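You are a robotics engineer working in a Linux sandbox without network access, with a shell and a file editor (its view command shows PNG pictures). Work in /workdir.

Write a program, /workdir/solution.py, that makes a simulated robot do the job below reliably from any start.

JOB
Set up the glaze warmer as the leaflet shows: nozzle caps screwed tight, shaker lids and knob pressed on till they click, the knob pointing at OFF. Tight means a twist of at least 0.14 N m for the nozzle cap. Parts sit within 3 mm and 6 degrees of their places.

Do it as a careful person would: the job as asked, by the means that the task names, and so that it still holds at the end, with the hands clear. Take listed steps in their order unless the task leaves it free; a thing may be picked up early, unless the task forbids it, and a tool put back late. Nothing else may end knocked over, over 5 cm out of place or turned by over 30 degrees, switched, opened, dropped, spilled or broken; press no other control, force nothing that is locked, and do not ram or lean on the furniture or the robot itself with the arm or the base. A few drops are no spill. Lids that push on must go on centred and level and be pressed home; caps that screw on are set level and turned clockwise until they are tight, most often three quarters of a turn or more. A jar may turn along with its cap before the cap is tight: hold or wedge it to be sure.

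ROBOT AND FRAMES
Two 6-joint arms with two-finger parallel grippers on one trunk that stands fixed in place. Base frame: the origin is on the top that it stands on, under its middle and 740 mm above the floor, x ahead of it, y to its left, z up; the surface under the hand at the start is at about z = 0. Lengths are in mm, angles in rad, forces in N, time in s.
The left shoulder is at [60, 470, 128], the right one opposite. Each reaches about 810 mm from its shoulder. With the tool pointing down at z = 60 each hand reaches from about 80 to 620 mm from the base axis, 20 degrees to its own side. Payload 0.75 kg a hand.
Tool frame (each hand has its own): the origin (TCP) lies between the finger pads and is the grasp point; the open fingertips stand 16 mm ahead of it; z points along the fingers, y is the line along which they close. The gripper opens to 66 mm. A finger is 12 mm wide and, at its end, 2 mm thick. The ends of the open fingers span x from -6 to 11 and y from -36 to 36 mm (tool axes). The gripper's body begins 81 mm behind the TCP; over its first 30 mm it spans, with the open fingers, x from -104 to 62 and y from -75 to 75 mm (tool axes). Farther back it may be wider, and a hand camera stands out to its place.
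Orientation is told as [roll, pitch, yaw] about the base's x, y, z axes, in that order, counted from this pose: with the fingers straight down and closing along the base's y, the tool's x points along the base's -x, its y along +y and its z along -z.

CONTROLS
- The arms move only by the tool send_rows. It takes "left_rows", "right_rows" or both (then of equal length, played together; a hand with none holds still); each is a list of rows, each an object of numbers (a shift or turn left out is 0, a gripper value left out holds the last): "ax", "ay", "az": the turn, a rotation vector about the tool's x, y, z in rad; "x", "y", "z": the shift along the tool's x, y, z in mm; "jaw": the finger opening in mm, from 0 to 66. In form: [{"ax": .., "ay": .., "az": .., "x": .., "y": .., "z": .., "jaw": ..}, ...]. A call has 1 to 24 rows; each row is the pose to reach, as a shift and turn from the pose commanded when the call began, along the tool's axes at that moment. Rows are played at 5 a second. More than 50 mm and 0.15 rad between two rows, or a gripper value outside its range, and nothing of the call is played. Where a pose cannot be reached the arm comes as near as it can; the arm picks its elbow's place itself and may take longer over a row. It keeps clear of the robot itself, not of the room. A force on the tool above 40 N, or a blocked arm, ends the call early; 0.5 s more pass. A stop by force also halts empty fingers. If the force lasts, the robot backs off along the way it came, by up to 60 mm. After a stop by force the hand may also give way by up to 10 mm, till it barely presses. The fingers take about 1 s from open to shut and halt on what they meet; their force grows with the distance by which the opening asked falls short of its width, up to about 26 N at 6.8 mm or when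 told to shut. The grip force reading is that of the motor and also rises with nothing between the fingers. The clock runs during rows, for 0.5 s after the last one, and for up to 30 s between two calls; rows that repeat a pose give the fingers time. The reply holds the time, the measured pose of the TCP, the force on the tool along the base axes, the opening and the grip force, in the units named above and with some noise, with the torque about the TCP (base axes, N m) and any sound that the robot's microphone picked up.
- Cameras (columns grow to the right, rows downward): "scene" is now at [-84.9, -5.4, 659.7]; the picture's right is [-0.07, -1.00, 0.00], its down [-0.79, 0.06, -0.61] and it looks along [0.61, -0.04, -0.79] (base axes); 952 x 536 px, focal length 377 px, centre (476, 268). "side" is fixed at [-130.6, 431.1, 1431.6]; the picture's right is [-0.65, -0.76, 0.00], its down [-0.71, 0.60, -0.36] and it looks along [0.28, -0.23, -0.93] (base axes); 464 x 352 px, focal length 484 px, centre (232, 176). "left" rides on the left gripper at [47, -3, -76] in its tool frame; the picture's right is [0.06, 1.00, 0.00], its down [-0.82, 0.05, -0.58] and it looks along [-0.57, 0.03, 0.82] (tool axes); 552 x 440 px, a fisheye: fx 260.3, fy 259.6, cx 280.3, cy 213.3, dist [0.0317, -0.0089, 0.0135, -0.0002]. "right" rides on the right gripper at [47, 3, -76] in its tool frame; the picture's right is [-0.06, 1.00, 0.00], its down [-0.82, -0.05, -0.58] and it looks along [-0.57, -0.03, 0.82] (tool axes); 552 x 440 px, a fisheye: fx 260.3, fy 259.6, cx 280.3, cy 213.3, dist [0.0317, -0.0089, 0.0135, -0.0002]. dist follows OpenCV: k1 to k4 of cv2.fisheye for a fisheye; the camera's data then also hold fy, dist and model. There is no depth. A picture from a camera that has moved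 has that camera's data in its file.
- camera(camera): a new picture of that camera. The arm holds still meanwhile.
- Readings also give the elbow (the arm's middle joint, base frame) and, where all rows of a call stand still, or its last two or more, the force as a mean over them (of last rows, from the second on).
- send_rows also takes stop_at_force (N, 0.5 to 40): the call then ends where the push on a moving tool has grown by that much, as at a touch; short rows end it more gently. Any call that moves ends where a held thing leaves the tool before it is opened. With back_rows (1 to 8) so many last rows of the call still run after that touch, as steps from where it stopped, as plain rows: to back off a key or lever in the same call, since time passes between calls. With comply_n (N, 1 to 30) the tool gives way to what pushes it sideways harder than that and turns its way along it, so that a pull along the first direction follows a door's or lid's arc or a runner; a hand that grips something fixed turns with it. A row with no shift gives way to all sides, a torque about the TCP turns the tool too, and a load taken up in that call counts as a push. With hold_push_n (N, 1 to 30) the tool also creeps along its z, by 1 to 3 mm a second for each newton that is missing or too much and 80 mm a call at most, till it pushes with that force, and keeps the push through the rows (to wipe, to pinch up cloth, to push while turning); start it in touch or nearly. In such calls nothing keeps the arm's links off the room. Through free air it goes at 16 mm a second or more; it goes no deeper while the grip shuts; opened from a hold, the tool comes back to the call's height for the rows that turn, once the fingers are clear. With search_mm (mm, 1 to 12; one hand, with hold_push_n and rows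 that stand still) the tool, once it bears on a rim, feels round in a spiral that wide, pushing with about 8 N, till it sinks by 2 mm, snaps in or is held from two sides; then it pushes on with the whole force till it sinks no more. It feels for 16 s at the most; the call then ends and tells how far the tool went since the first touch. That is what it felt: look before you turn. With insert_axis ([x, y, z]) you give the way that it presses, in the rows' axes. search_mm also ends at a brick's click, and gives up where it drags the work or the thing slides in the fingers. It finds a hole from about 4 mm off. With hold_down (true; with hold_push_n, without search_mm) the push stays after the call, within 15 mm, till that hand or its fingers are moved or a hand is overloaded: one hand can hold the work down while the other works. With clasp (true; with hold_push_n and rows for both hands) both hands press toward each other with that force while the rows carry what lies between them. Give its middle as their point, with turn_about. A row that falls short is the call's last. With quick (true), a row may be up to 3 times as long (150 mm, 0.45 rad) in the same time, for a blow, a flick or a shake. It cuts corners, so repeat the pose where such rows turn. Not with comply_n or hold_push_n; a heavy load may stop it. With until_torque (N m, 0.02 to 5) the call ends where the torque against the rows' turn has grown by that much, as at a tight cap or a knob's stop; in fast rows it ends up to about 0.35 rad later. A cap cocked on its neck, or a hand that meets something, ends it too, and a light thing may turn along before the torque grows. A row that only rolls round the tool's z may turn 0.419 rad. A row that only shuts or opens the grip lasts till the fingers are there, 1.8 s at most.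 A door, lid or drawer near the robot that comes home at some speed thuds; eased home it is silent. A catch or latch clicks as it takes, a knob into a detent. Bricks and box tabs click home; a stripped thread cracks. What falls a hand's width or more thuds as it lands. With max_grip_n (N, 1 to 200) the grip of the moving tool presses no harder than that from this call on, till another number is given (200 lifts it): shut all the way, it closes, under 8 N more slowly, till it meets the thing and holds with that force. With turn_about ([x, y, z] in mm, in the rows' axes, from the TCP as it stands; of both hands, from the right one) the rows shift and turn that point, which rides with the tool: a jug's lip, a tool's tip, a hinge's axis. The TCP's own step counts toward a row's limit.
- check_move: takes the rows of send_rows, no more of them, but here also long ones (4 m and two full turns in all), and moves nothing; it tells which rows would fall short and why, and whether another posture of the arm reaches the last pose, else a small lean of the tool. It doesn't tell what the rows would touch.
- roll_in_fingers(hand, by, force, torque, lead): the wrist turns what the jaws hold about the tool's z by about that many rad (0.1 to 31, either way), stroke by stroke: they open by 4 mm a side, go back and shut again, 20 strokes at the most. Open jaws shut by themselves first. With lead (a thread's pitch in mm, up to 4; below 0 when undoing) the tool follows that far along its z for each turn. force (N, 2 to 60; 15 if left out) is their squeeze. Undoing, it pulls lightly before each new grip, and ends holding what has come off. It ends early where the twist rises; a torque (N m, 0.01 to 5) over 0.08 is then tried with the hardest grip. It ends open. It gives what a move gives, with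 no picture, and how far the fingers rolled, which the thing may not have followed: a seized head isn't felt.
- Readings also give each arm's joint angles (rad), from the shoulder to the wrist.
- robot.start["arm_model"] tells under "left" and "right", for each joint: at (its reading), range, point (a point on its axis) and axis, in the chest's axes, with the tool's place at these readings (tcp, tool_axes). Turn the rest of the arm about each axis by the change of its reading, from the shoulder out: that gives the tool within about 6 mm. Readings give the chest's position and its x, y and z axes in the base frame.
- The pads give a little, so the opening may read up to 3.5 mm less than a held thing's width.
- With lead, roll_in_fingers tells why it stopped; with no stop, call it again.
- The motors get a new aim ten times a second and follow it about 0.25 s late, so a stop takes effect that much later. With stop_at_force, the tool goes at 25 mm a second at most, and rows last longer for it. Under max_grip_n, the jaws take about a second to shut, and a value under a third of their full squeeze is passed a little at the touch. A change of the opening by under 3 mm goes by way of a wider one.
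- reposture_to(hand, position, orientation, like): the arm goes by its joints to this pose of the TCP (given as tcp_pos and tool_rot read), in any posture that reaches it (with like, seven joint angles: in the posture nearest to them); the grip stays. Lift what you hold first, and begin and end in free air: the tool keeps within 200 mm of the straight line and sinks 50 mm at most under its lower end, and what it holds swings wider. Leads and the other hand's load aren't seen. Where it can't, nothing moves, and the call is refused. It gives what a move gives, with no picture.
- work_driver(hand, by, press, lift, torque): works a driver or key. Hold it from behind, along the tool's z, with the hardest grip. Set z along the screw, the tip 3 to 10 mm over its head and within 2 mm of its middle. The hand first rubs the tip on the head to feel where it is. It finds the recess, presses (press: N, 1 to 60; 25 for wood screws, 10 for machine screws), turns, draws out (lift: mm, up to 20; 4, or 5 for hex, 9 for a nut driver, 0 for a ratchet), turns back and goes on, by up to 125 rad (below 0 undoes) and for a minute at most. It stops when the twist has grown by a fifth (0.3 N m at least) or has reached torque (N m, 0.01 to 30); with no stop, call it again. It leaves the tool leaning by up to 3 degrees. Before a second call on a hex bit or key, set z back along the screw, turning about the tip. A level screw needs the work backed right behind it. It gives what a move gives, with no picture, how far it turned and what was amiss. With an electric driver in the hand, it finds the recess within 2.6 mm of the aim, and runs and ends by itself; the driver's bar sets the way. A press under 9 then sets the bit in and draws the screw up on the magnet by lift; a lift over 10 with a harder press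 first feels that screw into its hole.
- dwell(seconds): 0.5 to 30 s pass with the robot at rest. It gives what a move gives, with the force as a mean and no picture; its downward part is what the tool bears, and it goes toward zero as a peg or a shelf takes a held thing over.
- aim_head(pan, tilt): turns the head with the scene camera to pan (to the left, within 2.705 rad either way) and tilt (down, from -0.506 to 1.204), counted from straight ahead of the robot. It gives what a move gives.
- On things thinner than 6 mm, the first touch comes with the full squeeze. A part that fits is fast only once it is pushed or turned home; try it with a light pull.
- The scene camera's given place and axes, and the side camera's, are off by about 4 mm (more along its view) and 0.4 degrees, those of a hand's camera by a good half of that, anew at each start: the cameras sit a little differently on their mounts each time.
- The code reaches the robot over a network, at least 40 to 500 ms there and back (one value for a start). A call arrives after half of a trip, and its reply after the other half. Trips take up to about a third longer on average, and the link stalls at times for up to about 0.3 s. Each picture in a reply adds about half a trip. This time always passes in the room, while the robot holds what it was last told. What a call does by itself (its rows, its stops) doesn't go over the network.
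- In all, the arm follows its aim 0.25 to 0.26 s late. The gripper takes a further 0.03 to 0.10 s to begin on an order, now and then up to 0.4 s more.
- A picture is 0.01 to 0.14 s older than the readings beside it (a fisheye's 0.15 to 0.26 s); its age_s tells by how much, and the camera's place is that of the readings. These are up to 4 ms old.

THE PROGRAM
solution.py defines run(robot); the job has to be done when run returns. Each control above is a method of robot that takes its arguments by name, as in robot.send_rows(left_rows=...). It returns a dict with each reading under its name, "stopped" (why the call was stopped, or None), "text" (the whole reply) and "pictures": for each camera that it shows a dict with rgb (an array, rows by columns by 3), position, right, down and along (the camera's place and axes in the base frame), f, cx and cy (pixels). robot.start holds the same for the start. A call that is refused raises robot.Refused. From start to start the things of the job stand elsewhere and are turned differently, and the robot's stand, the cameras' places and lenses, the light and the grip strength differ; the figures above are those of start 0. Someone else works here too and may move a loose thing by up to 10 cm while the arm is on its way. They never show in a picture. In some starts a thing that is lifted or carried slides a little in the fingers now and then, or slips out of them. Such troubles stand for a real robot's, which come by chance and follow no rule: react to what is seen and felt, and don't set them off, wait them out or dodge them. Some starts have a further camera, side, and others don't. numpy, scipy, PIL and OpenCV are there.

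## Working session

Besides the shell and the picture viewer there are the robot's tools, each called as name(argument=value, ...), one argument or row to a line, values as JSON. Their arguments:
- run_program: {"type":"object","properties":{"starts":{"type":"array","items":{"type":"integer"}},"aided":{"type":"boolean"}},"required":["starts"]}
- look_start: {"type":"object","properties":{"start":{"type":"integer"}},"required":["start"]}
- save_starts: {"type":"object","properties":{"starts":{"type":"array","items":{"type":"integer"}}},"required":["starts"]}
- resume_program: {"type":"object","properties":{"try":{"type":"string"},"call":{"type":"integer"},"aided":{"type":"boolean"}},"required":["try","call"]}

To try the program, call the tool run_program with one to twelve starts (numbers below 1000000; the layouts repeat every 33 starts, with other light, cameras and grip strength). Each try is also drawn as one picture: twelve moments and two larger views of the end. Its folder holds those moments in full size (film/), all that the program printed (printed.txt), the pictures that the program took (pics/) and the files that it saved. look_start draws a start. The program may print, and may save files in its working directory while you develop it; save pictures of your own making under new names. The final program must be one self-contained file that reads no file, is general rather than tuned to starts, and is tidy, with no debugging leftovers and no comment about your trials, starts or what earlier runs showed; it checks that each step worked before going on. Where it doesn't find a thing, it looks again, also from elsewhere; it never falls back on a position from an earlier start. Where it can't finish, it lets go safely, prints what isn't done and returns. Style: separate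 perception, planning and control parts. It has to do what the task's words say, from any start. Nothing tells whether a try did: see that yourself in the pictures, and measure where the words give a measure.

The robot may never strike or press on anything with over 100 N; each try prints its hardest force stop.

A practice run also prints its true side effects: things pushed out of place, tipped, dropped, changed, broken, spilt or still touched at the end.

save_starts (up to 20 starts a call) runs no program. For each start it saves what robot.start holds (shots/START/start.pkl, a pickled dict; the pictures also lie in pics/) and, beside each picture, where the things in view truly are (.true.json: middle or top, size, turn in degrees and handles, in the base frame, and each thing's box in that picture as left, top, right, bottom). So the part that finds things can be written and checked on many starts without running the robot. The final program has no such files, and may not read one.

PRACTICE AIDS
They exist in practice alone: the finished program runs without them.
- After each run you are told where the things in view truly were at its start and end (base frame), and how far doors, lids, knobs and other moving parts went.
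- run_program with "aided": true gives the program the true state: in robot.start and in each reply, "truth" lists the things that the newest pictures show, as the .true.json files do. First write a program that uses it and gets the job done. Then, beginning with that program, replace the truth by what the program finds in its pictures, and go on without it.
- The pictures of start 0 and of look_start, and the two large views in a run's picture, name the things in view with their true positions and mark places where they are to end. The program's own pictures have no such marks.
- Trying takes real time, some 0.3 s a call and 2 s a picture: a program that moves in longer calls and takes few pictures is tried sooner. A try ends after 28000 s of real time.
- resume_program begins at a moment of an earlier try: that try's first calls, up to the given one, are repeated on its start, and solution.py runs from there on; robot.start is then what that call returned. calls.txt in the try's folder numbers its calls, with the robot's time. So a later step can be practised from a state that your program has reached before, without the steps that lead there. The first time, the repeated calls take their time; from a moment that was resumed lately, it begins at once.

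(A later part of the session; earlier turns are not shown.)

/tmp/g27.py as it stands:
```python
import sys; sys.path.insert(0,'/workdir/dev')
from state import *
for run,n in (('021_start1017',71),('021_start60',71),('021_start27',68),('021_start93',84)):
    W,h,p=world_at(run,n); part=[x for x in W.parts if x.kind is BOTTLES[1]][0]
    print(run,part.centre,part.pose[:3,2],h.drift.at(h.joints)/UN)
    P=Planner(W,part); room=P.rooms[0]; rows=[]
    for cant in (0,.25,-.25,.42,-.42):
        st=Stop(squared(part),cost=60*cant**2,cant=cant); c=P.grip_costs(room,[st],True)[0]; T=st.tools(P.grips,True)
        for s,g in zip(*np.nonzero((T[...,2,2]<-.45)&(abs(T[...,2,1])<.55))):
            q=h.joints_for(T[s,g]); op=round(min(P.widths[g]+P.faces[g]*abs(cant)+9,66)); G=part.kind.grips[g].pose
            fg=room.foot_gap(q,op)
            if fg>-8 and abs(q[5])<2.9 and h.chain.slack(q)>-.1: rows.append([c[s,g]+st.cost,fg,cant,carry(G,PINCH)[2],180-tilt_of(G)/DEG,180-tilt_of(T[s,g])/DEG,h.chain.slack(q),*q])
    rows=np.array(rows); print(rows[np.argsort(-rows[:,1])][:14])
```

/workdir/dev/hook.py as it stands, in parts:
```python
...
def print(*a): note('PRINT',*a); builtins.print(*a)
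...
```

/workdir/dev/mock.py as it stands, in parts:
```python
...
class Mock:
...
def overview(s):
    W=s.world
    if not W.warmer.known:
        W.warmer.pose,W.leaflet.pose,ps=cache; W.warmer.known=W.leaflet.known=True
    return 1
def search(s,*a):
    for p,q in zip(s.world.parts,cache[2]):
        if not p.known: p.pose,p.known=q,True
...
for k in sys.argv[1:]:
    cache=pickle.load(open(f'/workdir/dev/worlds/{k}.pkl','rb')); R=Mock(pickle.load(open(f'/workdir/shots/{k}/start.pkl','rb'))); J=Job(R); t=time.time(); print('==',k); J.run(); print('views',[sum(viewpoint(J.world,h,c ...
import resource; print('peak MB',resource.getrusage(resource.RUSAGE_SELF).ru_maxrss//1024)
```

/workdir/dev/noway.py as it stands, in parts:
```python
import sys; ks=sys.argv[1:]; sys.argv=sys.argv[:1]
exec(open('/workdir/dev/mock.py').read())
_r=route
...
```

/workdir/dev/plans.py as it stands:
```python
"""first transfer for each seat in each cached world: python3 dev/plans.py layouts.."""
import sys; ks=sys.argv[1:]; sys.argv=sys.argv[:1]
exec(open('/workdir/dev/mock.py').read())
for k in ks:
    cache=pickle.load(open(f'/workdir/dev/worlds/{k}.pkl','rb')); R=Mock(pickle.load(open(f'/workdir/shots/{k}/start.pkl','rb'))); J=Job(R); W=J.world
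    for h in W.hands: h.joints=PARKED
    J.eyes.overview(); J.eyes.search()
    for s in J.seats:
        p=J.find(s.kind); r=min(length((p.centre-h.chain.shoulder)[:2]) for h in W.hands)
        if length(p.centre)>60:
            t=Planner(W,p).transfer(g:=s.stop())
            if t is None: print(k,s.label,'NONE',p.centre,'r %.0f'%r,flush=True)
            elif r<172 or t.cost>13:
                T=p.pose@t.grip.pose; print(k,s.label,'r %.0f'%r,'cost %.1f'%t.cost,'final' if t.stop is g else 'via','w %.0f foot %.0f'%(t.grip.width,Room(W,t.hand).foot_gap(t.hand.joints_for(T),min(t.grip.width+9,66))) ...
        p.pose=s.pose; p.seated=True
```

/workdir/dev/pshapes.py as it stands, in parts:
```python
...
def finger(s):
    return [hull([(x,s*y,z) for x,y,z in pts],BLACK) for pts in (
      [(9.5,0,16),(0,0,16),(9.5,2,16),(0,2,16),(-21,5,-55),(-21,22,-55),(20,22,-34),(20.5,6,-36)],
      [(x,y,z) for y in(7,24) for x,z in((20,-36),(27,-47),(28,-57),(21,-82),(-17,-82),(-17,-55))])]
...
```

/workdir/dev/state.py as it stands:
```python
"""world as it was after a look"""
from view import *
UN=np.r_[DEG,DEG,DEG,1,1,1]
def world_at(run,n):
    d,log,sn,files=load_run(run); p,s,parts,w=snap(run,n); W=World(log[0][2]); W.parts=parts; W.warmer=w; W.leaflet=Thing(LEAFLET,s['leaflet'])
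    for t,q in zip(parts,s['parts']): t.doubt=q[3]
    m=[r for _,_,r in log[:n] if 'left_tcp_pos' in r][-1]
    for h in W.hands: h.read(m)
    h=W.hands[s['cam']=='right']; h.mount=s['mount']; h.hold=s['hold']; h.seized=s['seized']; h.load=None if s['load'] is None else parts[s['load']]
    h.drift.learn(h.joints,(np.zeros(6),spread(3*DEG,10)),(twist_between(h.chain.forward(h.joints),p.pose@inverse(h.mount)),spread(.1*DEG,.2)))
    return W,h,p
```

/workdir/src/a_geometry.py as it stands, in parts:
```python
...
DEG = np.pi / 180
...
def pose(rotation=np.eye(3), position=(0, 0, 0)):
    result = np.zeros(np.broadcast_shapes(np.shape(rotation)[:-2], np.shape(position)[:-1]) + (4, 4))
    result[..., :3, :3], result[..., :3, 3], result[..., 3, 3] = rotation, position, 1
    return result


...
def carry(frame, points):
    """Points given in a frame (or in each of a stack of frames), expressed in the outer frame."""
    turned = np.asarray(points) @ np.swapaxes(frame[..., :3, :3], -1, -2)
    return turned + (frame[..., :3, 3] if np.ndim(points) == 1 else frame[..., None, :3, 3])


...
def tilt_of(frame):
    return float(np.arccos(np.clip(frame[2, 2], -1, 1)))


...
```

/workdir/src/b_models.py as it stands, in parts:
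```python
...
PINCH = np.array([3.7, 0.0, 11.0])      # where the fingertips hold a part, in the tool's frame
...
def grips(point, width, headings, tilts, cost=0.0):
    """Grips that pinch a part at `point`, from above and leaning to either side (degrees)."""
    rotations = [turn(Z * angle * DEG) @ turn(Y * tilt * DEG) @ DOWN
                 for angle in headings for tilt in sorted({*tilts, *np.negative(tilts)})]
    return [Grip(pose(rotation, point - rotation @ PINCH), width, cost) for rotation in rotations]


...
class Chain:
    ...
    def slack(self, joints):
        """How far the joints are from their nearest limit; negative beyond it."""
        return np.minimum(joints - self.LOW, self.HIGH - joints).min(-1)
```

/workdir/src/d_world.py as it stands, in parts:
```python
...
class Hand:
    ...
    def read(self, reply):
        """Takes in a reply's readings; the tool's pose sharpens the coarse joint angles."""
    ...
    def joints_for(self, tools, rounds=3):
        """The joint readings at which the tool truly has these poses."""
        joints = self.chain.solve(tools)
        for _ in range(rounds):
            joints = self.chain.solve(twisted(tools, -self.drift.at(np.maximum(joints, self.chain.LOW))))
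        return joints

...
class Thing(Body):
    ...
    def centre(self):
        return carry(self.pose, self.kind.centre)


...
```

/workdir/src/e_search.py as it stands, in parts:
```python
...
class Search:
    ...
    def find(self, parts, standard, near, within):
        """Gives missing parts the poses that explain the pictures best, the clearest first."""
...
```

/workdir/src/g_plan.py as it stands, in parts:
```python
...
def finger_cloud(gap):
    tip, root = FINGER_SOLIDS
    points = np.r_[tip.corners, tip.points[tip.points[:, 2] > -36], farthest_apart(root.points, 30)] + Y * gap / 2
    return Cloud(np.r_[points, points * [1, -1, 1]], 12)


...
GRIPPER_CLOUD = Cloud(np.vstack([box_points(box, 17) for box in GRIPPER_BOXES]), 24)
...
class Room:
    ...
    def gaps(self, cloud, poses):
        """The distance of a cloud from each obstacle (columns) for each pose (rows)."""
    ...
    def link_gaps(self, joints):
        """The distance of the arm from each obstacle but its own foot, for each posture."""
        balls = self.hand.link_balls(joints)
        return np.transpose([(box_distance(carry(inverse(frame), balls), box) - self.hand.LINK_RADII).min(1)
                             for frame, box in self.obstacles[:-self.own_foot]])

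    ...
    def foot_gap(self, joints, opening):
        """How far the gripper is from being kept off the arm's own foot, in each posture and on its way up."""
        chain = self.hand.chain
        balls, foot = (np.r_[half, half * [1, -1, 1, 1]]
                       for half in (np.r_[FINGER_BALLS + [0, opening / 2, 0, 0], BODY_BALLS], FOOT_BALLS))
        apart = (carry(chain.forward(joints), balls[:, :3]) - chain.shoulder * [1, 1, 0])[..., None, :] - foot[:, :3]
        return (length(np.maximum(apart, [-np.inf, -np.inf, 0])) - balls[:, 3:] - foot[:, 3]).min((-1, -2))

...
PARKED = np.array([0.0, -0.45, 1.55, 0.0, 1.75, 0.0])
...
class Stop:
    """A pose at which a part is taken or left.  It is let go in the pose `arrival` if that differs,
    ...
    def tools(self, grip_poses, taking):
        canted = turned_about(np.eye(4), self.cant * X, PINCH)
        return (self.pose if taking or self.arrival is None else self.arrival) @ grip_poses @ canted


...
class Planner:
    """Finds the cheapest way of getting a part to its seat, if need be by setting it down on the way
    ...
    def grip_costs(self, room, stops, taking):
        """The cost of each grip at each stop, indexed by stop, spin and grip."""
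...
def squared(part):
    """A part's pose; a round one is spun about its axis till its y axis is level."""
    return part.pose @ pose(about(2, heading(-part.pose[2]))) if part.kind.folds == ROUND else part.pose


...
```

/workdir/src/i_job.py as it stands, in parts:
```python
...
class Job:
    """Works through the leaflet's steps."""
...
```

```bash
cd /workdir && sed -i "s/021_start/021_/g" /tmp/g27.py && python3 /tmp/g27.py
```

```text
021_1017 [ 70.03 327.82  21.53] [-0.98 -0.19  0.  ] [-0.77 -0.71 -1.28 -2.69 -7.45  1.81]
[[   inf   3.31  -0.42  84.    30.    62.62   0.2    2.11   0.37   2.29  -0.31   1.55   2.74]
 [   inf   2.01   0.42  84.    30.    62.62   0.62   2.11   0.39   2.28  -0.3    1.54  -0.39]
 [   inf   1.2   -0.42  25.    75.    27.99   0.37   1.49  -0.1    2.53  -0.19   1.18   1.86]
 [   inf   0.73  -0.42  42.   110.    31.04   0.39   1.06  -0.05   2.51   0.2    1.21   1.07]
 [   inf   0.3    0.42  42.   130.    45.8    0.44   0.87   0.11   2.46   0.35   1.34  -2.44]
 [   inf   0.21  -0.42  42.   130.    45.8    0.44   0.85   0.13   2.46   0.34   1.32   0.68]
 [   inf  -0.12  -0.25  84.    30.    60.79   0.14   2.21   0.32   2.35  -0.38   1.49   2.8 ]
 [   inf  -0.29   0.42  42.   110.    31.04   0.39   1.09  -0.06   2.51   0.21   1.22  -2.06]
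 [   inf  -0.67  -0.42  25.    90.    24.05   0.37   1.27  -0.12   2.53  -0.03   1.16   1.49]
 [ 38.62  -0.77  -0.42  25.    60.    37.56   0.39   1.69  -0.01   2.51  -0.32   1.25   2.19]
 [   inf  -1.42   0.42  25.    90.    24.05   0.37   1.29  -0.12   2.53  -0.01   1.17  -1.64]
 [   inf  -1.43   0.25  84.    30.    60.79   0.55   2.22   0.35   2.35  -0.36   1.48  -0.34]
 [   inf  -2.07  -0.42  42.    90.    24.05   0.37   1.34  -0.13   2.53   0.     1.16   1.54]
 [   inf  -2.3   -0.42  25.   110.    31.04   0.41   0.99  -0.04   2.49   0.17   1.22   1.02]]
021_60 [ 70.74 323.65  21.43] [-0.98 -0.18  0.  ] [ -0.78  -0.85  -1.46  -2.18 -11.96   1.99]
[[   inf   3.8   -0.42  84.    30.    62.67   0.2    2.1    0.37   2.29  -0.31   1.55   2.74]
 [   inf   2.13  -0.42  25.    75.    28.03   0.37   1.49  -0.1    2.53  -0.19   1.18   1.86]
 [   inf   1.9   -0.42  42.   130.    45.78   0.44   0.86   0.13   2.46   0.34   1.32   0.69]
 [   inf   1.67   0.42  84.    30.    62.67   0.61   2.11   0.39   2.29  -0.3    1.53  -0.4 ]
 [   inf   1.65   0.42  42.   130.    45.78   0.44   0.88   0.11   2.46   0.35   1.34  -2.44]
 [   inf   1.28  -0.42  42.   110.    31.03   0.39   1.07  -0.05   2.51   0.21   1.21   1.07]
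 [   inf   0.53  -0.42  25.    90.    24.07   0.38   1.27  -0.12   2.52  -0.03   1.16   1.49]
 [   inf   0.48  -0.25  84.    30.    60.84   0.15   2.21   0.32   2.35  -0.38   1.49   2.79]
 [ 29.68   0.1   -0.42  25.    60.    37.61   0.39   1.68  -0.01   2.51  -0.32   1.25   2.19]
 [   inf  -0.17   0.42  42.   110.    31.03   0.39   1.09  -0.06   2.51   0.22   1.22  -2.06]
 [   inf  -0.7   -0.42  25.   110.    31.03   0.41   1.    -0.03   2.49   0.17   1.22   1.02]
 [   inf  -0.96   0.42  25.    90.    24.07   0.37   1.29  -0.12   2.53  -0.01   1.17  -1.64]
 [   inf  -1.1   -0.42  25.   130.    45.78   0.48   0.8    0.15   2.42   0.3    1.34   0.66]
 [   inf  -1.44  -0.42  42.    90.    24.07   0.37   1.34  -0.12   2.53   0.     1.16   1.54]]
021_27 [ 73.62 326.13  21.05] [-0.98 -0.19  0.  ] [-0.51 -1.68 -0.79  1.71 -5.92  0.03]
[[   inf   5.78  -0.42  84.    30.    62.8    0.21   2.1    0.38   2.28  -0.32   1.56   2.73]
 [   inf   5.23   0.42  84.    30.    62.8    0.62   2.1    0.39   2.27  -0.3    1.54  -0.41]
 [   inf   4.58  -0.42  42.   110.    30.98   0.41   1.06  -0.04   2.49   0.2    1.22   1.06]
 [   inf   3.9   -0.42  25.    75.    28.12   0.39   1.48  -0.1    2.51  -0.19   1.19   1.84]
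 [   inf   3.47  -0.42  42.   130.    45.7    0.46   0.85   0.14   2.44   0.34   1.34   0.68]
 [ 26.51   2.95  -0.42  25.    60.    37.72   0.4    1.67  -0.     2.5   -0.32   1.26   2.18]
 [   inf   2.92   0.42  42.   130.    45.7    0.45   0.86   0.12   2.45   0.35   1.35  -2.45]
 [   inf   2.83   0.42  42.   110.    30.98   0.4    1.08  -0.05   2.5    0.22   1.23  -2.07]
 [   inf   2.31  -0.25  84.    30.    60.97   0.16   2.2    0.32   2.34  -0.38   1.5    2.78]
 [   inf   2.12  -0.42  25.    90.    24.11   0.39   1.26  -0.11   2.51  -0.03   1.17   1.47]
 [   inf   1.72  -0.42  42.    90.    24.11   0.39   1.33  -0.12   2.51   0.     1.17   1.53]
 [   inf   1.65   0.25  84.    30.    60.97   0.56   2.21   0.34   2.34  -0.37   1.48  -0.35]
 [   inf   1.15   0.42  25.    90.    24.11   0.39   1.28  -0.12   2.51  -0.01   1.18  -1.65]
 [ 28.35   1.14   0.42  25.    75.    28.12   0.38   1.5   -0.09   2.52  -0.17   1.19  -1.29]]
021_93 [ 67.75 332.51  21.4 ] [-0.98 -0.19  0.  ] [-0.35 -1.16 -0.78 -4.    0.53 -0.42]
[[   inf   5.5    0.42  84.    30.    62.71   0.61   2.12   0.39   2.27  -0.29   1.55  -0.4 ]
 [   inf   5.2   -0.42  84.    30.    62.71   0.2    2.12   0.37   2.28  -0.3    1.56   2.74]
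 [   inf   3.03  -0.42  25.    75.    28.09   0.38   1.49  -0.1    2.52  -0.19   1.2    1.85]
 [   inf   2.68   0.25  84.    30.    60.87   0.57   2.22   0.34   2.33  -0.36   1.49  -0.34]
 [   inf   2.41  -0.25  84.    30.    60.87   0.15   2.22   0.32   2.34  -0.37   1.51   2.79]
 [   inf   2.28  -0.42  42.   110.    31.07   0.4    1.06  -0.05   2.5    0.2    1.22   1.06]
 [   inf   2.19   0.42  42.   110.    31.07   0.4    1.08  -0.06   2.5    0.21   1.23  -2.07]
 [ 29.73   1.25  -0.42  25.    60.    37.66   0.4    1.69  -0.01   2.5   -0.31   1.26   2.19]
 [   inf   1.     0.42  42.   130.    45.81   0.45   0.86   0.11   2.45   0.34   1.35  -2.45]
 [   inf   0.98   0.42  25.    90.    24.14   0.38   1.29  -0.12   2.52  -0.01   1.18  -1.65]
 [ 28.87   0.97   0.42  25.    75.    28.09   0.38   1.51  -0.09   2.52  -0.17   1.19  -1.28]
 [ 29.71   0.73   0.42  25.    60.    37.66   0.4    1.71   0.     2.5   -0.3    1.25  -0.94]
 [   inf   0.58  -0.42  25.    90.    24.14   0.38   1.27  -0.13   2.52  -0.03   1.18   1.48]
 [   inf   0.49  -0.42  42.   130.    45.81   0.45   0.85   0.13   2.45   0.33   1.34   0.68]]
```

```bash
cd /workdir && nproc && sed 's/^for k in ks:/FOOT_BALLS=FOOT_BALLS+[0,0,0,float(os.environ.get("INF",0))]\nfor k in ks:/' dev/plans.py > dev/plans2.py && time (for inf in 0 8; do echo "=== inflate $inf"; ls dev/worlds | sed 's/.pkl//' | INF=$inf OMP_NUM_THREADS=1 OPENBLAS_NUM_THREADS=1 xargs -P 4 -n 3 python3 dev/plans2.py | sort -n | awk '/NONE/ || /foot -/ || /foot [0-9] /'; done)
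```

```text
2
=== inflate 0
2 thermometer r 172 cost 15.3 via w 33 foot 8 lean 36 ytilt -15
11 yellow shaker r 131 cost 38.1 via w 60 foot 7 lean 30 ytilt 0
14 thermometer r 126 cost 27.8 final w 33 foot -0 lean 41 ytilt 11
19 blue shaker r 128 cost 9.3 final w 40 foot 5 lean 15 ytilt -0
26 thermometer r 162 cost 19.2 via w 33 foot 5 lean 26 ytilt 15
27 strawberry bottle r 143 cost 35.9 via w 42 foot 4 lean 50 ytilt 17
29 thermometer r 171 cost 13.6 via w 33 foot 7 lean 33 ytilt 0
=== inflate 8
Still running in the background as job /tmp/bash_jobs.1000/0266f3df771f (pid 21366).
```

```bash
cd /workdir && sed -n 135,160p src/b_models.py; sed -n 1,150p src/f_eyes.py; cat dev/ed.py
```

```text
    [lathe([(r, z, STEEL) for r, z in
            ((0, 0), (1.2, 0), (2.4, 12), (2.4, 42), (7, 42), (7, 66.5), (16.2, 66.5), (16.2, 77), (0, 77))], steps=6)],
    STEEL, [(-16.5, 16.5, -16.5, 16.5, 66, 77, 16.5), (-7, 7, -7, 7, 42, 66, 7), (-3, 3, -3, 3, 0, 42, 3)],
    folds=ROUND, rests=((77.3, 0),), grips=side_on(grips((0, 0, 71.5), 33, (0,), LEANS + (38,)), 6, 35 * DEG)
    + grips((0, 0, 52), 14, (0,), LEANS[3:], 12) + grips((0, 0, 34), 5, (0,), LEANS[4:], 18), flat_topped=True)

KNOB = Kind(
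    "heat knob",
    [lathe([(0, 0, BLACK), (16, 0, BLACK), (16, 5.2, BLACK), (0, 5.2, BLACK)]),
     hull([(x, y, z) for x, y in ((-15.2, -6), (-15.2, 6), (9.2, -6), (9.2, 6), (18.4, 0)) for z in (5.2, 21)], BLACK),
     patch(1.5, 16, -1.7, 1.7, 21.2, WHITE)],
    BLACK, [(-16, 16, -16, 16, 0, 6, 16), (-15, 19, -6.5, 6.5, 0, 21, 3)], rests=((0, 0), (121, 90), (121, -90)),
    grips=grips((0, 0, 15), 12.4, (0, 180), LEANS[:6])
    + grips((0.5, 0, 6), 33.5, (55, 72, 90, 108, 125, -55, -72, -90, -108, -125), LEANS[4:] + (150,), 2),
    squat=True)

PRESSED = (LID, KNOB)

BOARD_TOP, DECK_TOP, WARMER_TOP = 12.0, 44.0, 92.0
RINGS = [(-53.2, y, DECK_TOP) for y in (98.2, 38.2, -21.8)]
SHAFT = (-44.1, -92, DECK_TOP)
# For parts that the warmer holds closely: where the foot sits, the height of the top, and the play of that.
BERTHS = {PLATE: ((42.1, 0, 86), 4, (2.5, 3.5, 0.6)),
          **{kind: (ring, 60, (0.9, 0.9, 0.6)) for kind, ring in zip(SHAKERS, RINGS)}}

WARMER = Kind(


# ======================================================================================
# Perception: taking pictures and keeping the world up to date
# ======================================================================================

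SEARCH_ORDER = [[INSERT], [PLATE], BOTTLES, SHAKERS, [LID, CAP], [KNOB], [THERMOMETER]]
STANDARDS = (0.68, 0.66, 0.6, 0.55, 0.47)
# How far a load may be from where it was gripped, about the pinch: if it sits firm, and if it slides.
FIRM = spread([0.8 * DEG, 0.7 * DEG, 0.25 * DEG], [0.6, 0.3, 0.6])
SLIDE = spread([2 * DEG, 10 * DEG, 0.5 * DEG], [4, 0.5, 5])


def snug(kind):
    """How far a part may be from the middle of its seat when it sits in it."""
    return spread([0.3 / kind.radius, 0.3 / kind.radius, 2 / kind.radius], [0.8, 0.8, 0.6 if kind.squat else 0.2])


def blot(picture, points, margin):
    """Marks the convex shape round some points as unusable in a picture."""
    if (((points - picture.eye) @ picture.pose[:3, 2]) > 1).all() or picture.lens is not None:
        mask = np.zeros(picture.valid.shape, np.uint8)
        outline = cv2.convexHull(np.clip(picture.project(points), -3000, 3000).astype(np.int32))
        cv2.fillConvexPoly(mask, outline, 1)
        cv2.polylines(mask, [outline], True, 1, 2 * margin + 1)
        picture.valid &= mask == 0


def blot_arm(picture, hand, own):
    """Marks what an arm hides as unusable; `own` tells that the picture is from its own camera."""
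    tool = picture.pose @ inverse(hand.mount) if own else hand.tool
    ahead = own or unit(tool[:3, 3] - picture.eye) @ picture.pose[:3, 2] > 0.2
    for side, piece in itertools.product((-1, 1), FINGER_SOLIDS if ahead else ()):
        points = np.r_[piece.corners, piece.points]
        blot(picture, carry(tool, (points + Y * hand.gap / 2) * [1, side, 1]), 4 if own else 10)
    for box in GRIPPER_BOXES if ahead and not own else ():
        blot(picture, carry(tool, box_points(box, 200)), 10)
    mask = np.zeros(picture.valid.shape, np.uint8)
    mask[GRIPPER_ROW:] = own
    for middle, radius in zip(hand.link_balls(hand.joints)[:12 if own else None], hand.LINK_RADII):
        if unit(middle - picture.eye) @ picture.pose[:3, 2] > 0.3:
            outline = picture.project(middle + radius * unit(box_points((-1, 1) * 3, 1)))
            cv2.fillConvexPoly(mask, cv2.convexHull(np.clip(outline, -3000, 3000).astype(np.int32)), 1)
    picture.valid &= mask == 0


def calibrate_mount(hand, picture):
    """Finds where a hand's camera truly sits from the dark outlines of the fingers in its picture."""
    shares = np.linspace(0, 1, 8)[:, None, None]
    lines = (FINGER_LINES[:, 0] + shares * (FINGER_LINES[:, 1] - FINGER_LINES[:, 0])).reshape(-1, 3) + Y * hand.gap / 2
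    along = np.tile(unit(FINGER_LINES[:, 1] - FINGER_LINES[:, 0]), (len(shares), 1))
    deviations = np.repeat([0.22 * DEG, 2.0], 3)

    def traced(error, shift=0.0):
        tool = picture.pose @ inverse(twisted(hand.told_mount, error * deviations))
        return np.array([picture.project(carry(tool, (lines + shift * along) * [1, side, 1])) for side in (-1, 1)])

    error = np.zeros(6)
    for reach in (18, 10, 5, 3):
        pixels = traced(error)
        outward = unit(traced(error, 0.1) - pixels)[..., ::-1] * [[[1, -1]], [[-1, 1]]]
        steps = np.arange(-reach, reach + 0.1, 0.25)
        across = pixels[..., None, :] + steps[:, None] * outward[..., None, :]
        grey = sample(picture.contrast[..., 0].copy(), across.reshape(-1, len(steps), 2)) - 30
        rise = ((grey[..., 14:] - grey[..., 8:-6]) * (grey[..., :-14] < 70)).reshape(pixels.shape[:-1] + (-1,))
        edges = pixels + steps[11:-3][rise.argmax(-1)][..., None] * outward
        outward *= (rise.max(-1) > 15)[..., None]
        error = least_squares(lambda guess: np.r_[((traced(guess) - edges) * outward).sum(-1).ravel(), 0.7 * guess],
                              error, loss="soft_l1", f_scale=0.7, max_nfev=15).x
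    hand.mount = twisted(hand.told_mount, error * deviations)


class Eyes:
    """Takes pictures and keeps the world in step with them."""

    def __init__(self, call, world):
        self.call, self.world = call, world

    def _take(self, camera):
        return Picture(self.call("camera", camera=camera)["pictures"][camera])

    @staticmethod
    def _in_view(picture, things, share):
        return [thing for thing in things
                if picture.shows(picture.project(carry(thing.pose, thing.kind.outside))).mean() > share]

    def overview(self):
        """A picture from the head, aligned with the warmer; None if the warmer isn't found.  If the
        warmer has been moved, the parts in it go along and the others have to be sought again."""
        world, picture = self.world, self._take("scene")
        told, before, known = picture.pose, world.warmer.pose, world.warmer.known
        for hand in world.hands:
            blot_arm(picture, hand, own=False)
        if known:
            fit([(picture, world.warmer)], [picture], world.scenery(), (4, 2.5, 1.5, 1))
            if Contour(picture, world.warmer, world.scenery()).support() > 0.5:
                return picture
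        picture.pose, picture.doubt = told, CAMERA_DOUBT
        if not find_warmer(world, picture):
            world.warmer.pose, world.warmer.known = before, known
            return None
        for part in world.standing():
            part.pose, part.known = world.warmer.pose @ inverse(before) @ part.pose, part.seated
        return picture

    def confirm(self, hand, part):
        """Whether a part is seen to sit where it has been seated, and not better if it is taken to be
        shifted or to lean.  If it doesn't sit there, it is sought round there."""
        place, part.doubt = part.pose, snug(part.kind)
        picture, scenery = self.look(hand, [part]), self.world.scenery()
        settled, starts, fits = (part.pose, part.doubt), [part.pose], []
        if part.support < 0.72:
            starts += [turned_about(place, 7 * DEG * axis, part.centre)
                       for axis in about(2, np.arange(6) * np.pi / 3)[:, 0]]
        for start in starts:
            part.pose, part.doubt = start, spread(5 * DEG, 4)
            fit([(picture, part)], [part], scenery, (5, 3, 2, 1.3, 1))
            fits.append((np.nan_to_num(self._support(picture, part, scenery)), part.pose, part.doubt))
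        loose, part.pose, part.doubt = max(fits, key=lambda result: result[0])
        miss = twist_between(nearest_spin(part.kind, place, part.pose), part.pose)
        #D note(' confirm', part.kind.name, '%.2f %.2f' % (part.support, loose), twist_between(place, settled[0])/UN, miss/UN)
        leans, astray = length(miss[:3]) > 4 * DEG, length(miss[3:]) > 3.5
        margin = 0.05 if leans and part.kind in BOTTLES else 0.22 if part.kind is THERMOMETER else 0.12
        if part.support < 0.5 or loose > part.support + margin and (leans or astray):
            part.seated, part.known = False, loose > 0.6
            self.search([picture], [part], part.centre, 130)
        else:
            part.pose, part.doubt = settled
        return part.seated

    def look(self, hand, focus=()):
        """A picture from a hand.  It corrects the hand's pose, its load's, and those of the `focus` things.
        If little is where it should be, a second picture is taken and the hand is trusted less."""
        for leeway in (1, 2.5):
            picture = self._take(hand.name)
            if hand.mount is hand.told_mount:
                calibrate_mount(hand, picture)
            picture.pose = hand.tool @ hand.mount
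            for arm in self.world.hands:
                blot_arm(picture, arm, own=arm is hand)
            if hand.load:
                self._follow_load(hand, picture)
            missed = self._follow_hand(hand, picture, focus, leeway)
            if missed is not None:
                break
        for part in self.world.standing():
            if part in missed and not part.seated:
                part.known = False
                self.search([picture], [part], part.centre, 130)
                #D note('   MISSED', part.kind.name, 'refound' if part.known else 'lost', part.centre, 'focus' if part in focus else '')
import glob
def _f(p): return glob.glob('/workdir/src/'+(p+'m' if p=='b_' else p)+'*.py')[0] if '/' not in p else p
def sub(p,a,b):
    p=_f(p); s=open(p).read()
    if s.count(a)!=1: return print('EDIT FAILED',p,s.count(a),a[:90])
    open(p,'w').write(s.replace(a,b))
def between(p,a,b,new):
    p=_f(p); s=open(p).read()
    if s.count(a)!=1 or b and b not in s[s.index(a)+1:]: open('/tmp/failed_edit.txt','w').write(new); return print('EDIT FAILED (text in /tmp/failed_edit.txt)',p,s.count(a),a[:90])
    i=s.index(a); j=s.index(b,i+1) if b else len(s); open(p,'w').write(s[:i]+new+s[j:])
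```

```bash
cd /workdir && sed -n 150,260p src/f_eyes.py; for i in $(seq 100); do [ -f /tmp/bash_jobs.1000/0266f3df771f/rc ] && break; sleep 5; done; cat /tmp/bash_jobs.1000/0266f3df771f/stdout
```

```text
                #D note('   MISSED', part.kind.name, 'refound' if part.known else 'lost', part.centre, 'focus' if part in focus else '')
                part.known |= part not in focus
            if part in focus and part.kind.folds == 1 and not part.seated:
                self._try_reversed(picture, part)
            if part.seated and part.kind in BERTHS:
                self.world.confine(part)
        return picture

    def _try_reversed(self, picture, part):
        """Turns a nearly symmetric part end for end if it fits the picture better that way."""
        scenery, straight_on = self.world.scenery(), (part.pose, part.doubt)
        support = self._support(picture, part, scenery)
        part.pose, part.doubt = part.pose @ pose(about(2, np.pi)), part.doubt + spread([0, 0, 3 * DEG], [1.5, 1.5, 0])
        fit([(picture, part)], [part], scenery, (3, 2, 1.3, 1))
        #D note('   reversed', part.kind.name, '%.2f %.2f' % (support, self._support(picture, part, scenery)))
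        if not self._support(picture, part, scenery) > support + 0.02:
            part.pose, part.doubt = straight_on

    def _follow_load(self, hand, picture):
        """Fits the load where it was gripped; if it fits clearly better elsewhere, it has slid."""
        tool, load, scenery = hand.tool, hand.load, self.world.scenery()
        axes = block_diag(tool[:3, :3], tool[:3, :3])

        def doubt_at(point, doubt):
            arm = lever(point - carry(tool, PINCH)) @ axes
            return arm @ doubt @ arm.T

        def fitted(start, doubt, blurs):
            load.pose, load.doubt = start, doubt_at(start[:3, 3], doubt)
            fit([(picture, load)], [load], scenery, blurs)
            return Contour(picture, load, scenery).support(), inverse(tool) @ load.pose

        load.pose = expected = tool @ hand.seized
        twist = best_twist(picture, [load], scenery, doubt_at(picture.eye, SLIDE))
        slid = [fitted(start, SLIDE / 3, (4, 2.5, 1.5, 1))
                for start in (expected, picture.pose @ inverse(twisted(picture.pose, twist)) @ expected)]
        load.support, hand.hold = fitted(tool @ hand.seized, FIRM, (2.5, 1.5, 1))
        if load.support < 0.6 and max(support for support, _ in slid) < 0.8:
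            swivelled = [turned_about(expected, angle * DEG * tool[:3, 1], carry(tool, PINCH))
                         for angle in (-80, -60, -45, -30, -15, 15, 30, 45, 60, 80)]
            slid += [fitted(start, SLIDE / 2, (7, 4, 2.5, 1.5, 1)) for start in swivelled]
        support, hold = max(slid, key=lambda result: result[0])
        #D note('   load %.2f' % load.support, twist_between(hand.seized, hand.hold)/UN, '%.2f' % support, twist_between(hand.seized, hold)/UN)
        margin = min(0.05 + 0.25 * length(twist_between(hand.seized, hold)[:3]), 0.13) if support > 0.66 else 0.2
        if support > load.support + margin:
            hand.take_hold(load, hold)
            load.support, hand.hold = support, hold
        load.pose = tool @ hand.hold
        for box in load.kind.bounds:
            points = np.vstack([solid.points for solid in load.solids])
            blot(picture, carry(load.pose, points[box_distance(points, box) < 0.5]), 3)

    def _follow_hand(self, hand, picture, focus, leeway):
        """Fits the camera to the warmer and the nearest parts, and returns those that aren't there.
        Without extra `leeway` for the hand's pose, a poor fit is dropped and None is returned."""
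        world, told, scenery = self.world, picture.pose, self.world.scenery()
        before = (hand.drift.at(hand.joints),
                  leeway ** 2 * (2 * hand.drift.doubt(hand.joints) + spread(0.1 * DEG, 0.5 * leeway)))
        arm = lever(picture.eye - hand.tool[:3, 3])
        doubt = arm @ before[1] @ arm.T
        # Little but glare shows of the insert once it sits in the warmer.
        plain = [part for part in world.standing() if part in focus or not (part.seated and part.kind is INSERT)]
        marks = sorted(self._in_view(picture, plain, 0.15),
                       key=lambda part: (part not in focus, length(part.centre - picture.eye)))[:7]
        creep, nudge = spread(0.1 * DEG, 0.12), spread([0, 0, DEG], [1, 1, 0])
        priors = {part: (part.pose, part.doubt + (creep if part.seated else nudge)) for part in marks}
        # A part that is to be gripped has to show clearly, or nearly as clearly as it did before.
        needed = {part: 0.4 if part.seated or part not in focus else 0.47 if 0.6 < part.support < 0.8 else 0.56
                  for part in marks}
        start = twisted(told, best_twist(picture, [world.warmer, *marks], scenery, doubt + spread(0, 1)))
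        while True:
            picture.pose, picture.doubt = start, doubt
            fit([(picture, thing) for thing in (world.warmer, *marks)], [picture, *self._reset(marks, priors)],
                scenery, (3.5, 2, 1.3, 1), means={picture: told})
            for thing in (world.warmer, *marks):
                thing.support = self._support(picture, thing, scenery)
            #D note('   look', hand.name[0], twist_between(told, picture.pose)/UN, 'sd', np.sqrt(np.diag(picture.doubt))/UN, ' '.join(f'{p.kind.name[:4]}{p.support:.2f}' for p in (world.warmer, *marks)), 'AGAIN' if leeway > 1 else '')
            if leeway == 1 and np.nansum([thing.support - 0.55 for thing in (world.warmer, *marks)]) < 0:
                self._reset(marks, priors)
                return None
            absent = [part for part in marks if part.support < needed[part]]
            if not absent:
                break
            marks = [part for part in marks if part not in self._reset(absent, priors)]
        back = np.linalg.inv(arm)
        after = (twist_between(hand.chain.forward(hand.joints), picture.pose @ inverse(hand.mount)),
                 back @ picture.doubt @ back.T)
        if not world.warmer.support < 0.4:
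            hand.drift.learn(hand.joints, before, after)
        return [part for part in (*self._in_view(picture, priors, 0.6), *focus) if part not in marks]

    @staticmethod
    def _reset(parts, priors):
        for part in parts:
            part.pose, part.doubt = priors[part]
        return parts

    @staticmethod
    def _support(picture, thing, scenery):
        """The share of a thing's contour that lies on edges; NaN if too little of it is in view."""
        contour = Contour(picture, thing, scenery)
        return contour.support(1.5) if contour.extent.sum() > (400 if thing.kind is WARMER else 60) else np.nan

    def search(self, pictures, parts, near=(0, 0, 0), within=np.inf):
        """Looks for missing parts in pictures: the large and plain ones first, and ever less strictly."""
        world = self.world
        bodies = world.scenery() + [Body([TABLE_TOP], world.warmer.pose)]
        search = Search(world, [Evidence(picture, bodies) for picture in pictures])
        for standard, group in itertools.product(STANDARDS, SEARCH_ORDER):
            search.find([part for part in parts if part.kind in group], standard, near, within)
2
=== inflate 0
2 thermometer r 172 cost 15.3 via w 33 foot 8 lean 36 ytilt -15
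11 yellow shaker r 131 cost 38.1 via w 60 foot 7 lean 30 ytilt 0
14 thermometer r 126 cost 27.8 final w 33 foot -0 lean 41 ytilt 11
19 blue shaker r 128 cost 9.3 final w 40 foot 5 lean 15 ytilt -0
26 thermometer r 162 cost 19.2 via w 33 foot 5 lean 26 ytilt 15
27 strawberry bottle r 143 cost 35.9 via w 42 foot 4 lean 50 ytilt 17
29 thermometer r 171 cost 13.6 via w 33 foot 7 lean 33 ytilt 0
=== inflate 8
3 chocolate bottle r 157 cost 24.0 via w 42 foot 4 lean 47 ytilt -10
11 yellow shaker r 131 cost 46.9 via w 60 foot 0 lean 45 ytilt 0
13 blue shaker r 153 cost 24.0 via w 40 foot 3 lean 15 ytilt -15
14 thermometer NONE [ 184.9 -486.7    9.6] r 126
15 blue shaker r 140 cost 4.9 final w 40 foot 9 lean 15 ytilt 0
19 blue shaker r 128 cost 21.5 final w 40 foot 1 lean 33 ytilt -12
27 strawberry bottle NONE [ 72.3 327.4  20.9] r 143
29 strawberry bottle r 161 cost 13.6 via w 42 foot 8 lean 45 ytilt 0
29 thermometer r 171 cost 22.9 via w 33 foot 4 lean 29 ytilt -29
```

```bash
cd /workdir && cat > dev/why2.py <<'EOF'
"""python3 dev/why2.py layout seat-index: grips of a part near the foot"""
import sys; k,idx=map(int,sys.argv[1:3]); sys.argv=sys.argv[:1]
exec(open('/workdir/dev/mock.py').read())
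FOOT_BALLS=FOOT_BALLS+[0,0,0,float(os.environ.get("INF",0))]
cache=pickle.load(open(f'/workdir/dev/worlds/{k}.pkl','rb')); R=Mock(pickle.load(open(f'/workdir/shots/{k}/start.pkl','rb'))); J=Job(R); W=J.world
for h in W.hands: h.joints=PARKED
J.eyes.overview(); J.eyes.search()
for s in J.seats[:idx]:
    p=J.find(s.kind); p.pose=s.pose; p.seated=True
part=J.find(J.seats[idx].kind); print(part.kind.name,part.centre,part.pose[:3,2]*10,W.warmer.pose[:3,3])
P=Planner(W,part); room=P.rooms[int(part.centre[1]<0)]; h=room.hand; rows=[]
for cant in (0,.25,-.25,.42,-.42):
    st=Stop(squared(part),cost=60*cant**2,cant=cant); c=P.grip_costs(room,[st],True)[0]; T=st.tools(P.grips,True)
    for s,g in zip(*np.nonzero((T[...,2,2]<-.45)&(abs(T[...,2,1])<.55))):
        q=h.joints_for(T[s,g]); op=round(min(P.widths[g]+P.faces[g]*abs(cant)+9,66)); G=part.kind.grips[g].pose
        fg=room.foot_gap(q,op)
        if fg>-8 and abs(q[5])<2.7 and h.chain.slack(q)>0: f=room.gaps(finger_cloud(op),T[s,g][None])[0]; b=room.gaps(GRIPPER_CLOUD,T[s,g][None])[0]; rows.append([c[s,g]+st.cost,fg,cant*10,carry(G,PINCH)[2],180-tilt_of(G)/DEG,180-tilt_of(T[s,g])/DEG,np.arcsin(T[s,g][2,1])/DEG,f.min(),f.argmin(),b.min(),b.argmin(),room.link_gaps(q[None]).min(),q[5]])
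print('cost foot cant height tilt lean ytilt finger(gap,which) body(gap,which) link q6; obstacles',len(room.obstacles))
rows=np.array(rows); print(rows[np.argsort(-rows[:,1])][:12]); print(rows[np.argsort(rows[:,0])][:8])
EOF
python3 dev/why2.py 14 2; python3 dev/why2.py 27 4; sed -n 160,188p src/b_models.py | grep -n "ROOM_BOUNDS" -A2
```

```text
peak MB 188
thermometer [ 184.9 -486.7    9.6] [ 0.7 -9.7  2.2] [272.3 -19.7  -0.0]
cost foot cant height tilt lean ytilt finger(gap,which) body(gap,which) link q6; obstacles 69
[[  inf   8.2   4.2  71.5   0.0  61.2  32.7  -1.7   0.0 -26.0   0.0  50.2  -0.5]
 [  inf   7.4  -4.2  71.5   0.0  61.2 -32.7  -1.7   0.0   1.1   0.0  55.3   2.6]
 [  inf   5.0   4.2  71.5  15.0  50.4  28.1  -0.6   0.0   0.3   0.0  76.3  -0.4]
 [  inf   3.1   4.2  71.5  15.0  53.7  15.6   3.6   0.0 -14.4   0.0  68.2  -0.2]
 [  inf   2.9   2.5  34.0  90.0  33.0  29.8  -1.7   0.0  -0.8  31.0  51.1  -1.3]
 [  inf   2.8   0.0  34.0  90.0  32.3  29.2  -1.6   0.0  -0.3  31.0  51.2  -1.3]
 [  inf   2.6  -2.5  34.0  90.0  31.7  28.5  -1.5   0.0   0.3  31.0  51.2  -1.3]
 [ 40.0   2.6  -2.5  34.0  90.0  33.0 -29.8  -1.7   0.0   6.2  31.0  56.1   1.8]
 [ 36.1   2.5   0.0  34.0  90.0  32.3 -29.2  -1.6   0.0   5.9  31.0  56.2   1.8]
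 [ 34.3   2.4   2.5  34.0  75.0  29.4  29.3  -0.8   0.0  21.2  31.0  79.8  -1.5]
 [ 39.7   2.3   2.5  34.0  90.0  31.7 -28.5  -1.5   0.0   5.6  31.0  56.2   1.8]
 [ 30.3   2.1   0.0  34.0  75.0  29.2  29.2  -0.7   0.0  22.7  31.0  80.7  -1.6]]
[[ 27.0  -0.2   4.2  71.5  30.0  40.7  11.3   5.1   0.0  19.1   0.0  96.2  -0.0]
 [ 28.4   1.1   4.2  71.5  30.0  39.7  24.3   0.7   0.0  25.0   0.0  98.7  -0.4]
 [ 30.3   2.1   0.0  34.0  75.0  29.2  29.2  -0.7   0.0  22.7  31.0  80.7  -1.6]
 [ 31.0   1.6   0.0  34.0  75.0  29.2 -29.2  -0.7   0.0  25.0   0.0  85.7   1.5]
 [ 31.1  -0.5   4.2  71.5  30.0  45.0  -2.2   5.3  66.0   9.6   0.0  87.4   0.2]
 [ 34.3   2.4   2.5  34.0  75.0  29.4  29.3  -0.8   0.0  21.2  31.0  79.8  -1.5]
 [ 34.9   1.9  -2.5  34.0  75.0  29.0  28.9  -0.8   0.0  21.3  31.0  79.8  -1.6]
 [ 35.0   1.9  -2.5  34.0  75.0  29.4 -29.3  -0.8   0.0  25.0   0.0  84.8   1.6]]
peak MB 188
strawberry bottle [ 72.3 327.4  20.9] [-9.8 -1.8 -0.0] [276.8  27.3   0.0]
cost foot cant height tilt lean ytilt finger(gap,which) body(gap,which) link q6; obstacles 70
[[  inf   8.1   4.2  84.0  30.0  62.9 -11.8   7.7   0.0 -33.3   0.0  49.4  -0.4]
 [  inf   7.6  -4.2  42.0 110.0  30.9  22.5   2.4   0.0 -15.2  25.0  -8.3   1.1]
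 [  inf   7.0   4.2  42.0 110.0  30.9 -22.5   2.4   0.0 -10.8  25.0  -2.7  -2.0]
 [  inf   6.9  -4.2  25.0  75.0  28.1  23.2   2.3   0.0  -6.7  26.0  51.4   1.9]
 [  inf   6.5   4.2  42.0 130.0  45.6 -18.2   2.7  67.0 -18.9  25.0 -34.8  -2.4]
 [  inf   6.2  -4.2  42.0 130.0  45.6  18.2   1.2  25.0 -19.4  25.0 -37.7   0.7]
 [  inf   5.6   4.2  25.0  90.0  24.1 -24.1   3.0   0.0  -3.8  25.0  27.5  -1.6]
 [  inf   5.2  -4.2  25.0  90.0  24.1  24.1   3.0   0.0 -14.9  25.0  21.7   1.5]
 [  inf   4.6   2.5  84.0  30.0  61.0  -7.1   8.8  67.0 -28.1   0.0  54.0  -0.3]
 [  inf   4.4  -4.2  42.0  90.0  24.1  24.1   3.0   0.0 -13.7  25.0  35.4   1.5]
 [ 25.5   4.2  -4.2  25.0  60.0  37.8  20.7   3.0   0.0  12.5  26.0  77.9   2.2]
 [  inf   3.9   4.2  25.0 110.0  30.9 -22.5   2.4   0.0  -9.4  25.0  -9.0  -2.1]]
[[ 23.8   3.8   4.2  42.0  90.0  24.1 -24.1   3.0   0.0   7.9  25.0  41.7  -1.6]
 [ 25.3   3.8   4.2  25.0  75.0  28.1 -23.2   2.3   0.0  13.8  25.0  56.3  -1.3]
 [ 25.5   4.2  -4.2  25.0  60.0  37.8  20.7   3.0   0.0  12.5  26.0  77.9   2.2]
 [ 25.5   1.9   4.2  42.0  75.0  28.1 -23.2   2.3   0.0  25.0   0.0  71.1  -1.2]
 [ 25.9   3.4   4.2  25.0  60.0  37.8 -20.7   3.0   0.0  25.0   0.0  82.9  -0.9]
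 [ 27.4   0.6  -4.2  68.0  45.0  49.8  16.8   4.8   0.0  24.5   0.0  86.5   2.5]
 [ 27.6   0.9  -4.2  42.0  60.0  37.8  20.7   3.0   0.0  21.1  26.0  94.0   2.2]
 [ 27.8   0.6   4.2  42.0  60.0  37.8 -20.7   3.0   0.0  25.0   0.0  99.2  -0.9]]
27:ROOM_BOUNDS = np.array([(-2e3, 2e3, -2e3, 2e3, -500, 0, 0), (-2e3, 2e3, 617, 2e3, 0, 2e3, 0),
28-                        (415, 2e3, -2e3, 2e3, 0, 2e3, 0)])
29-
```

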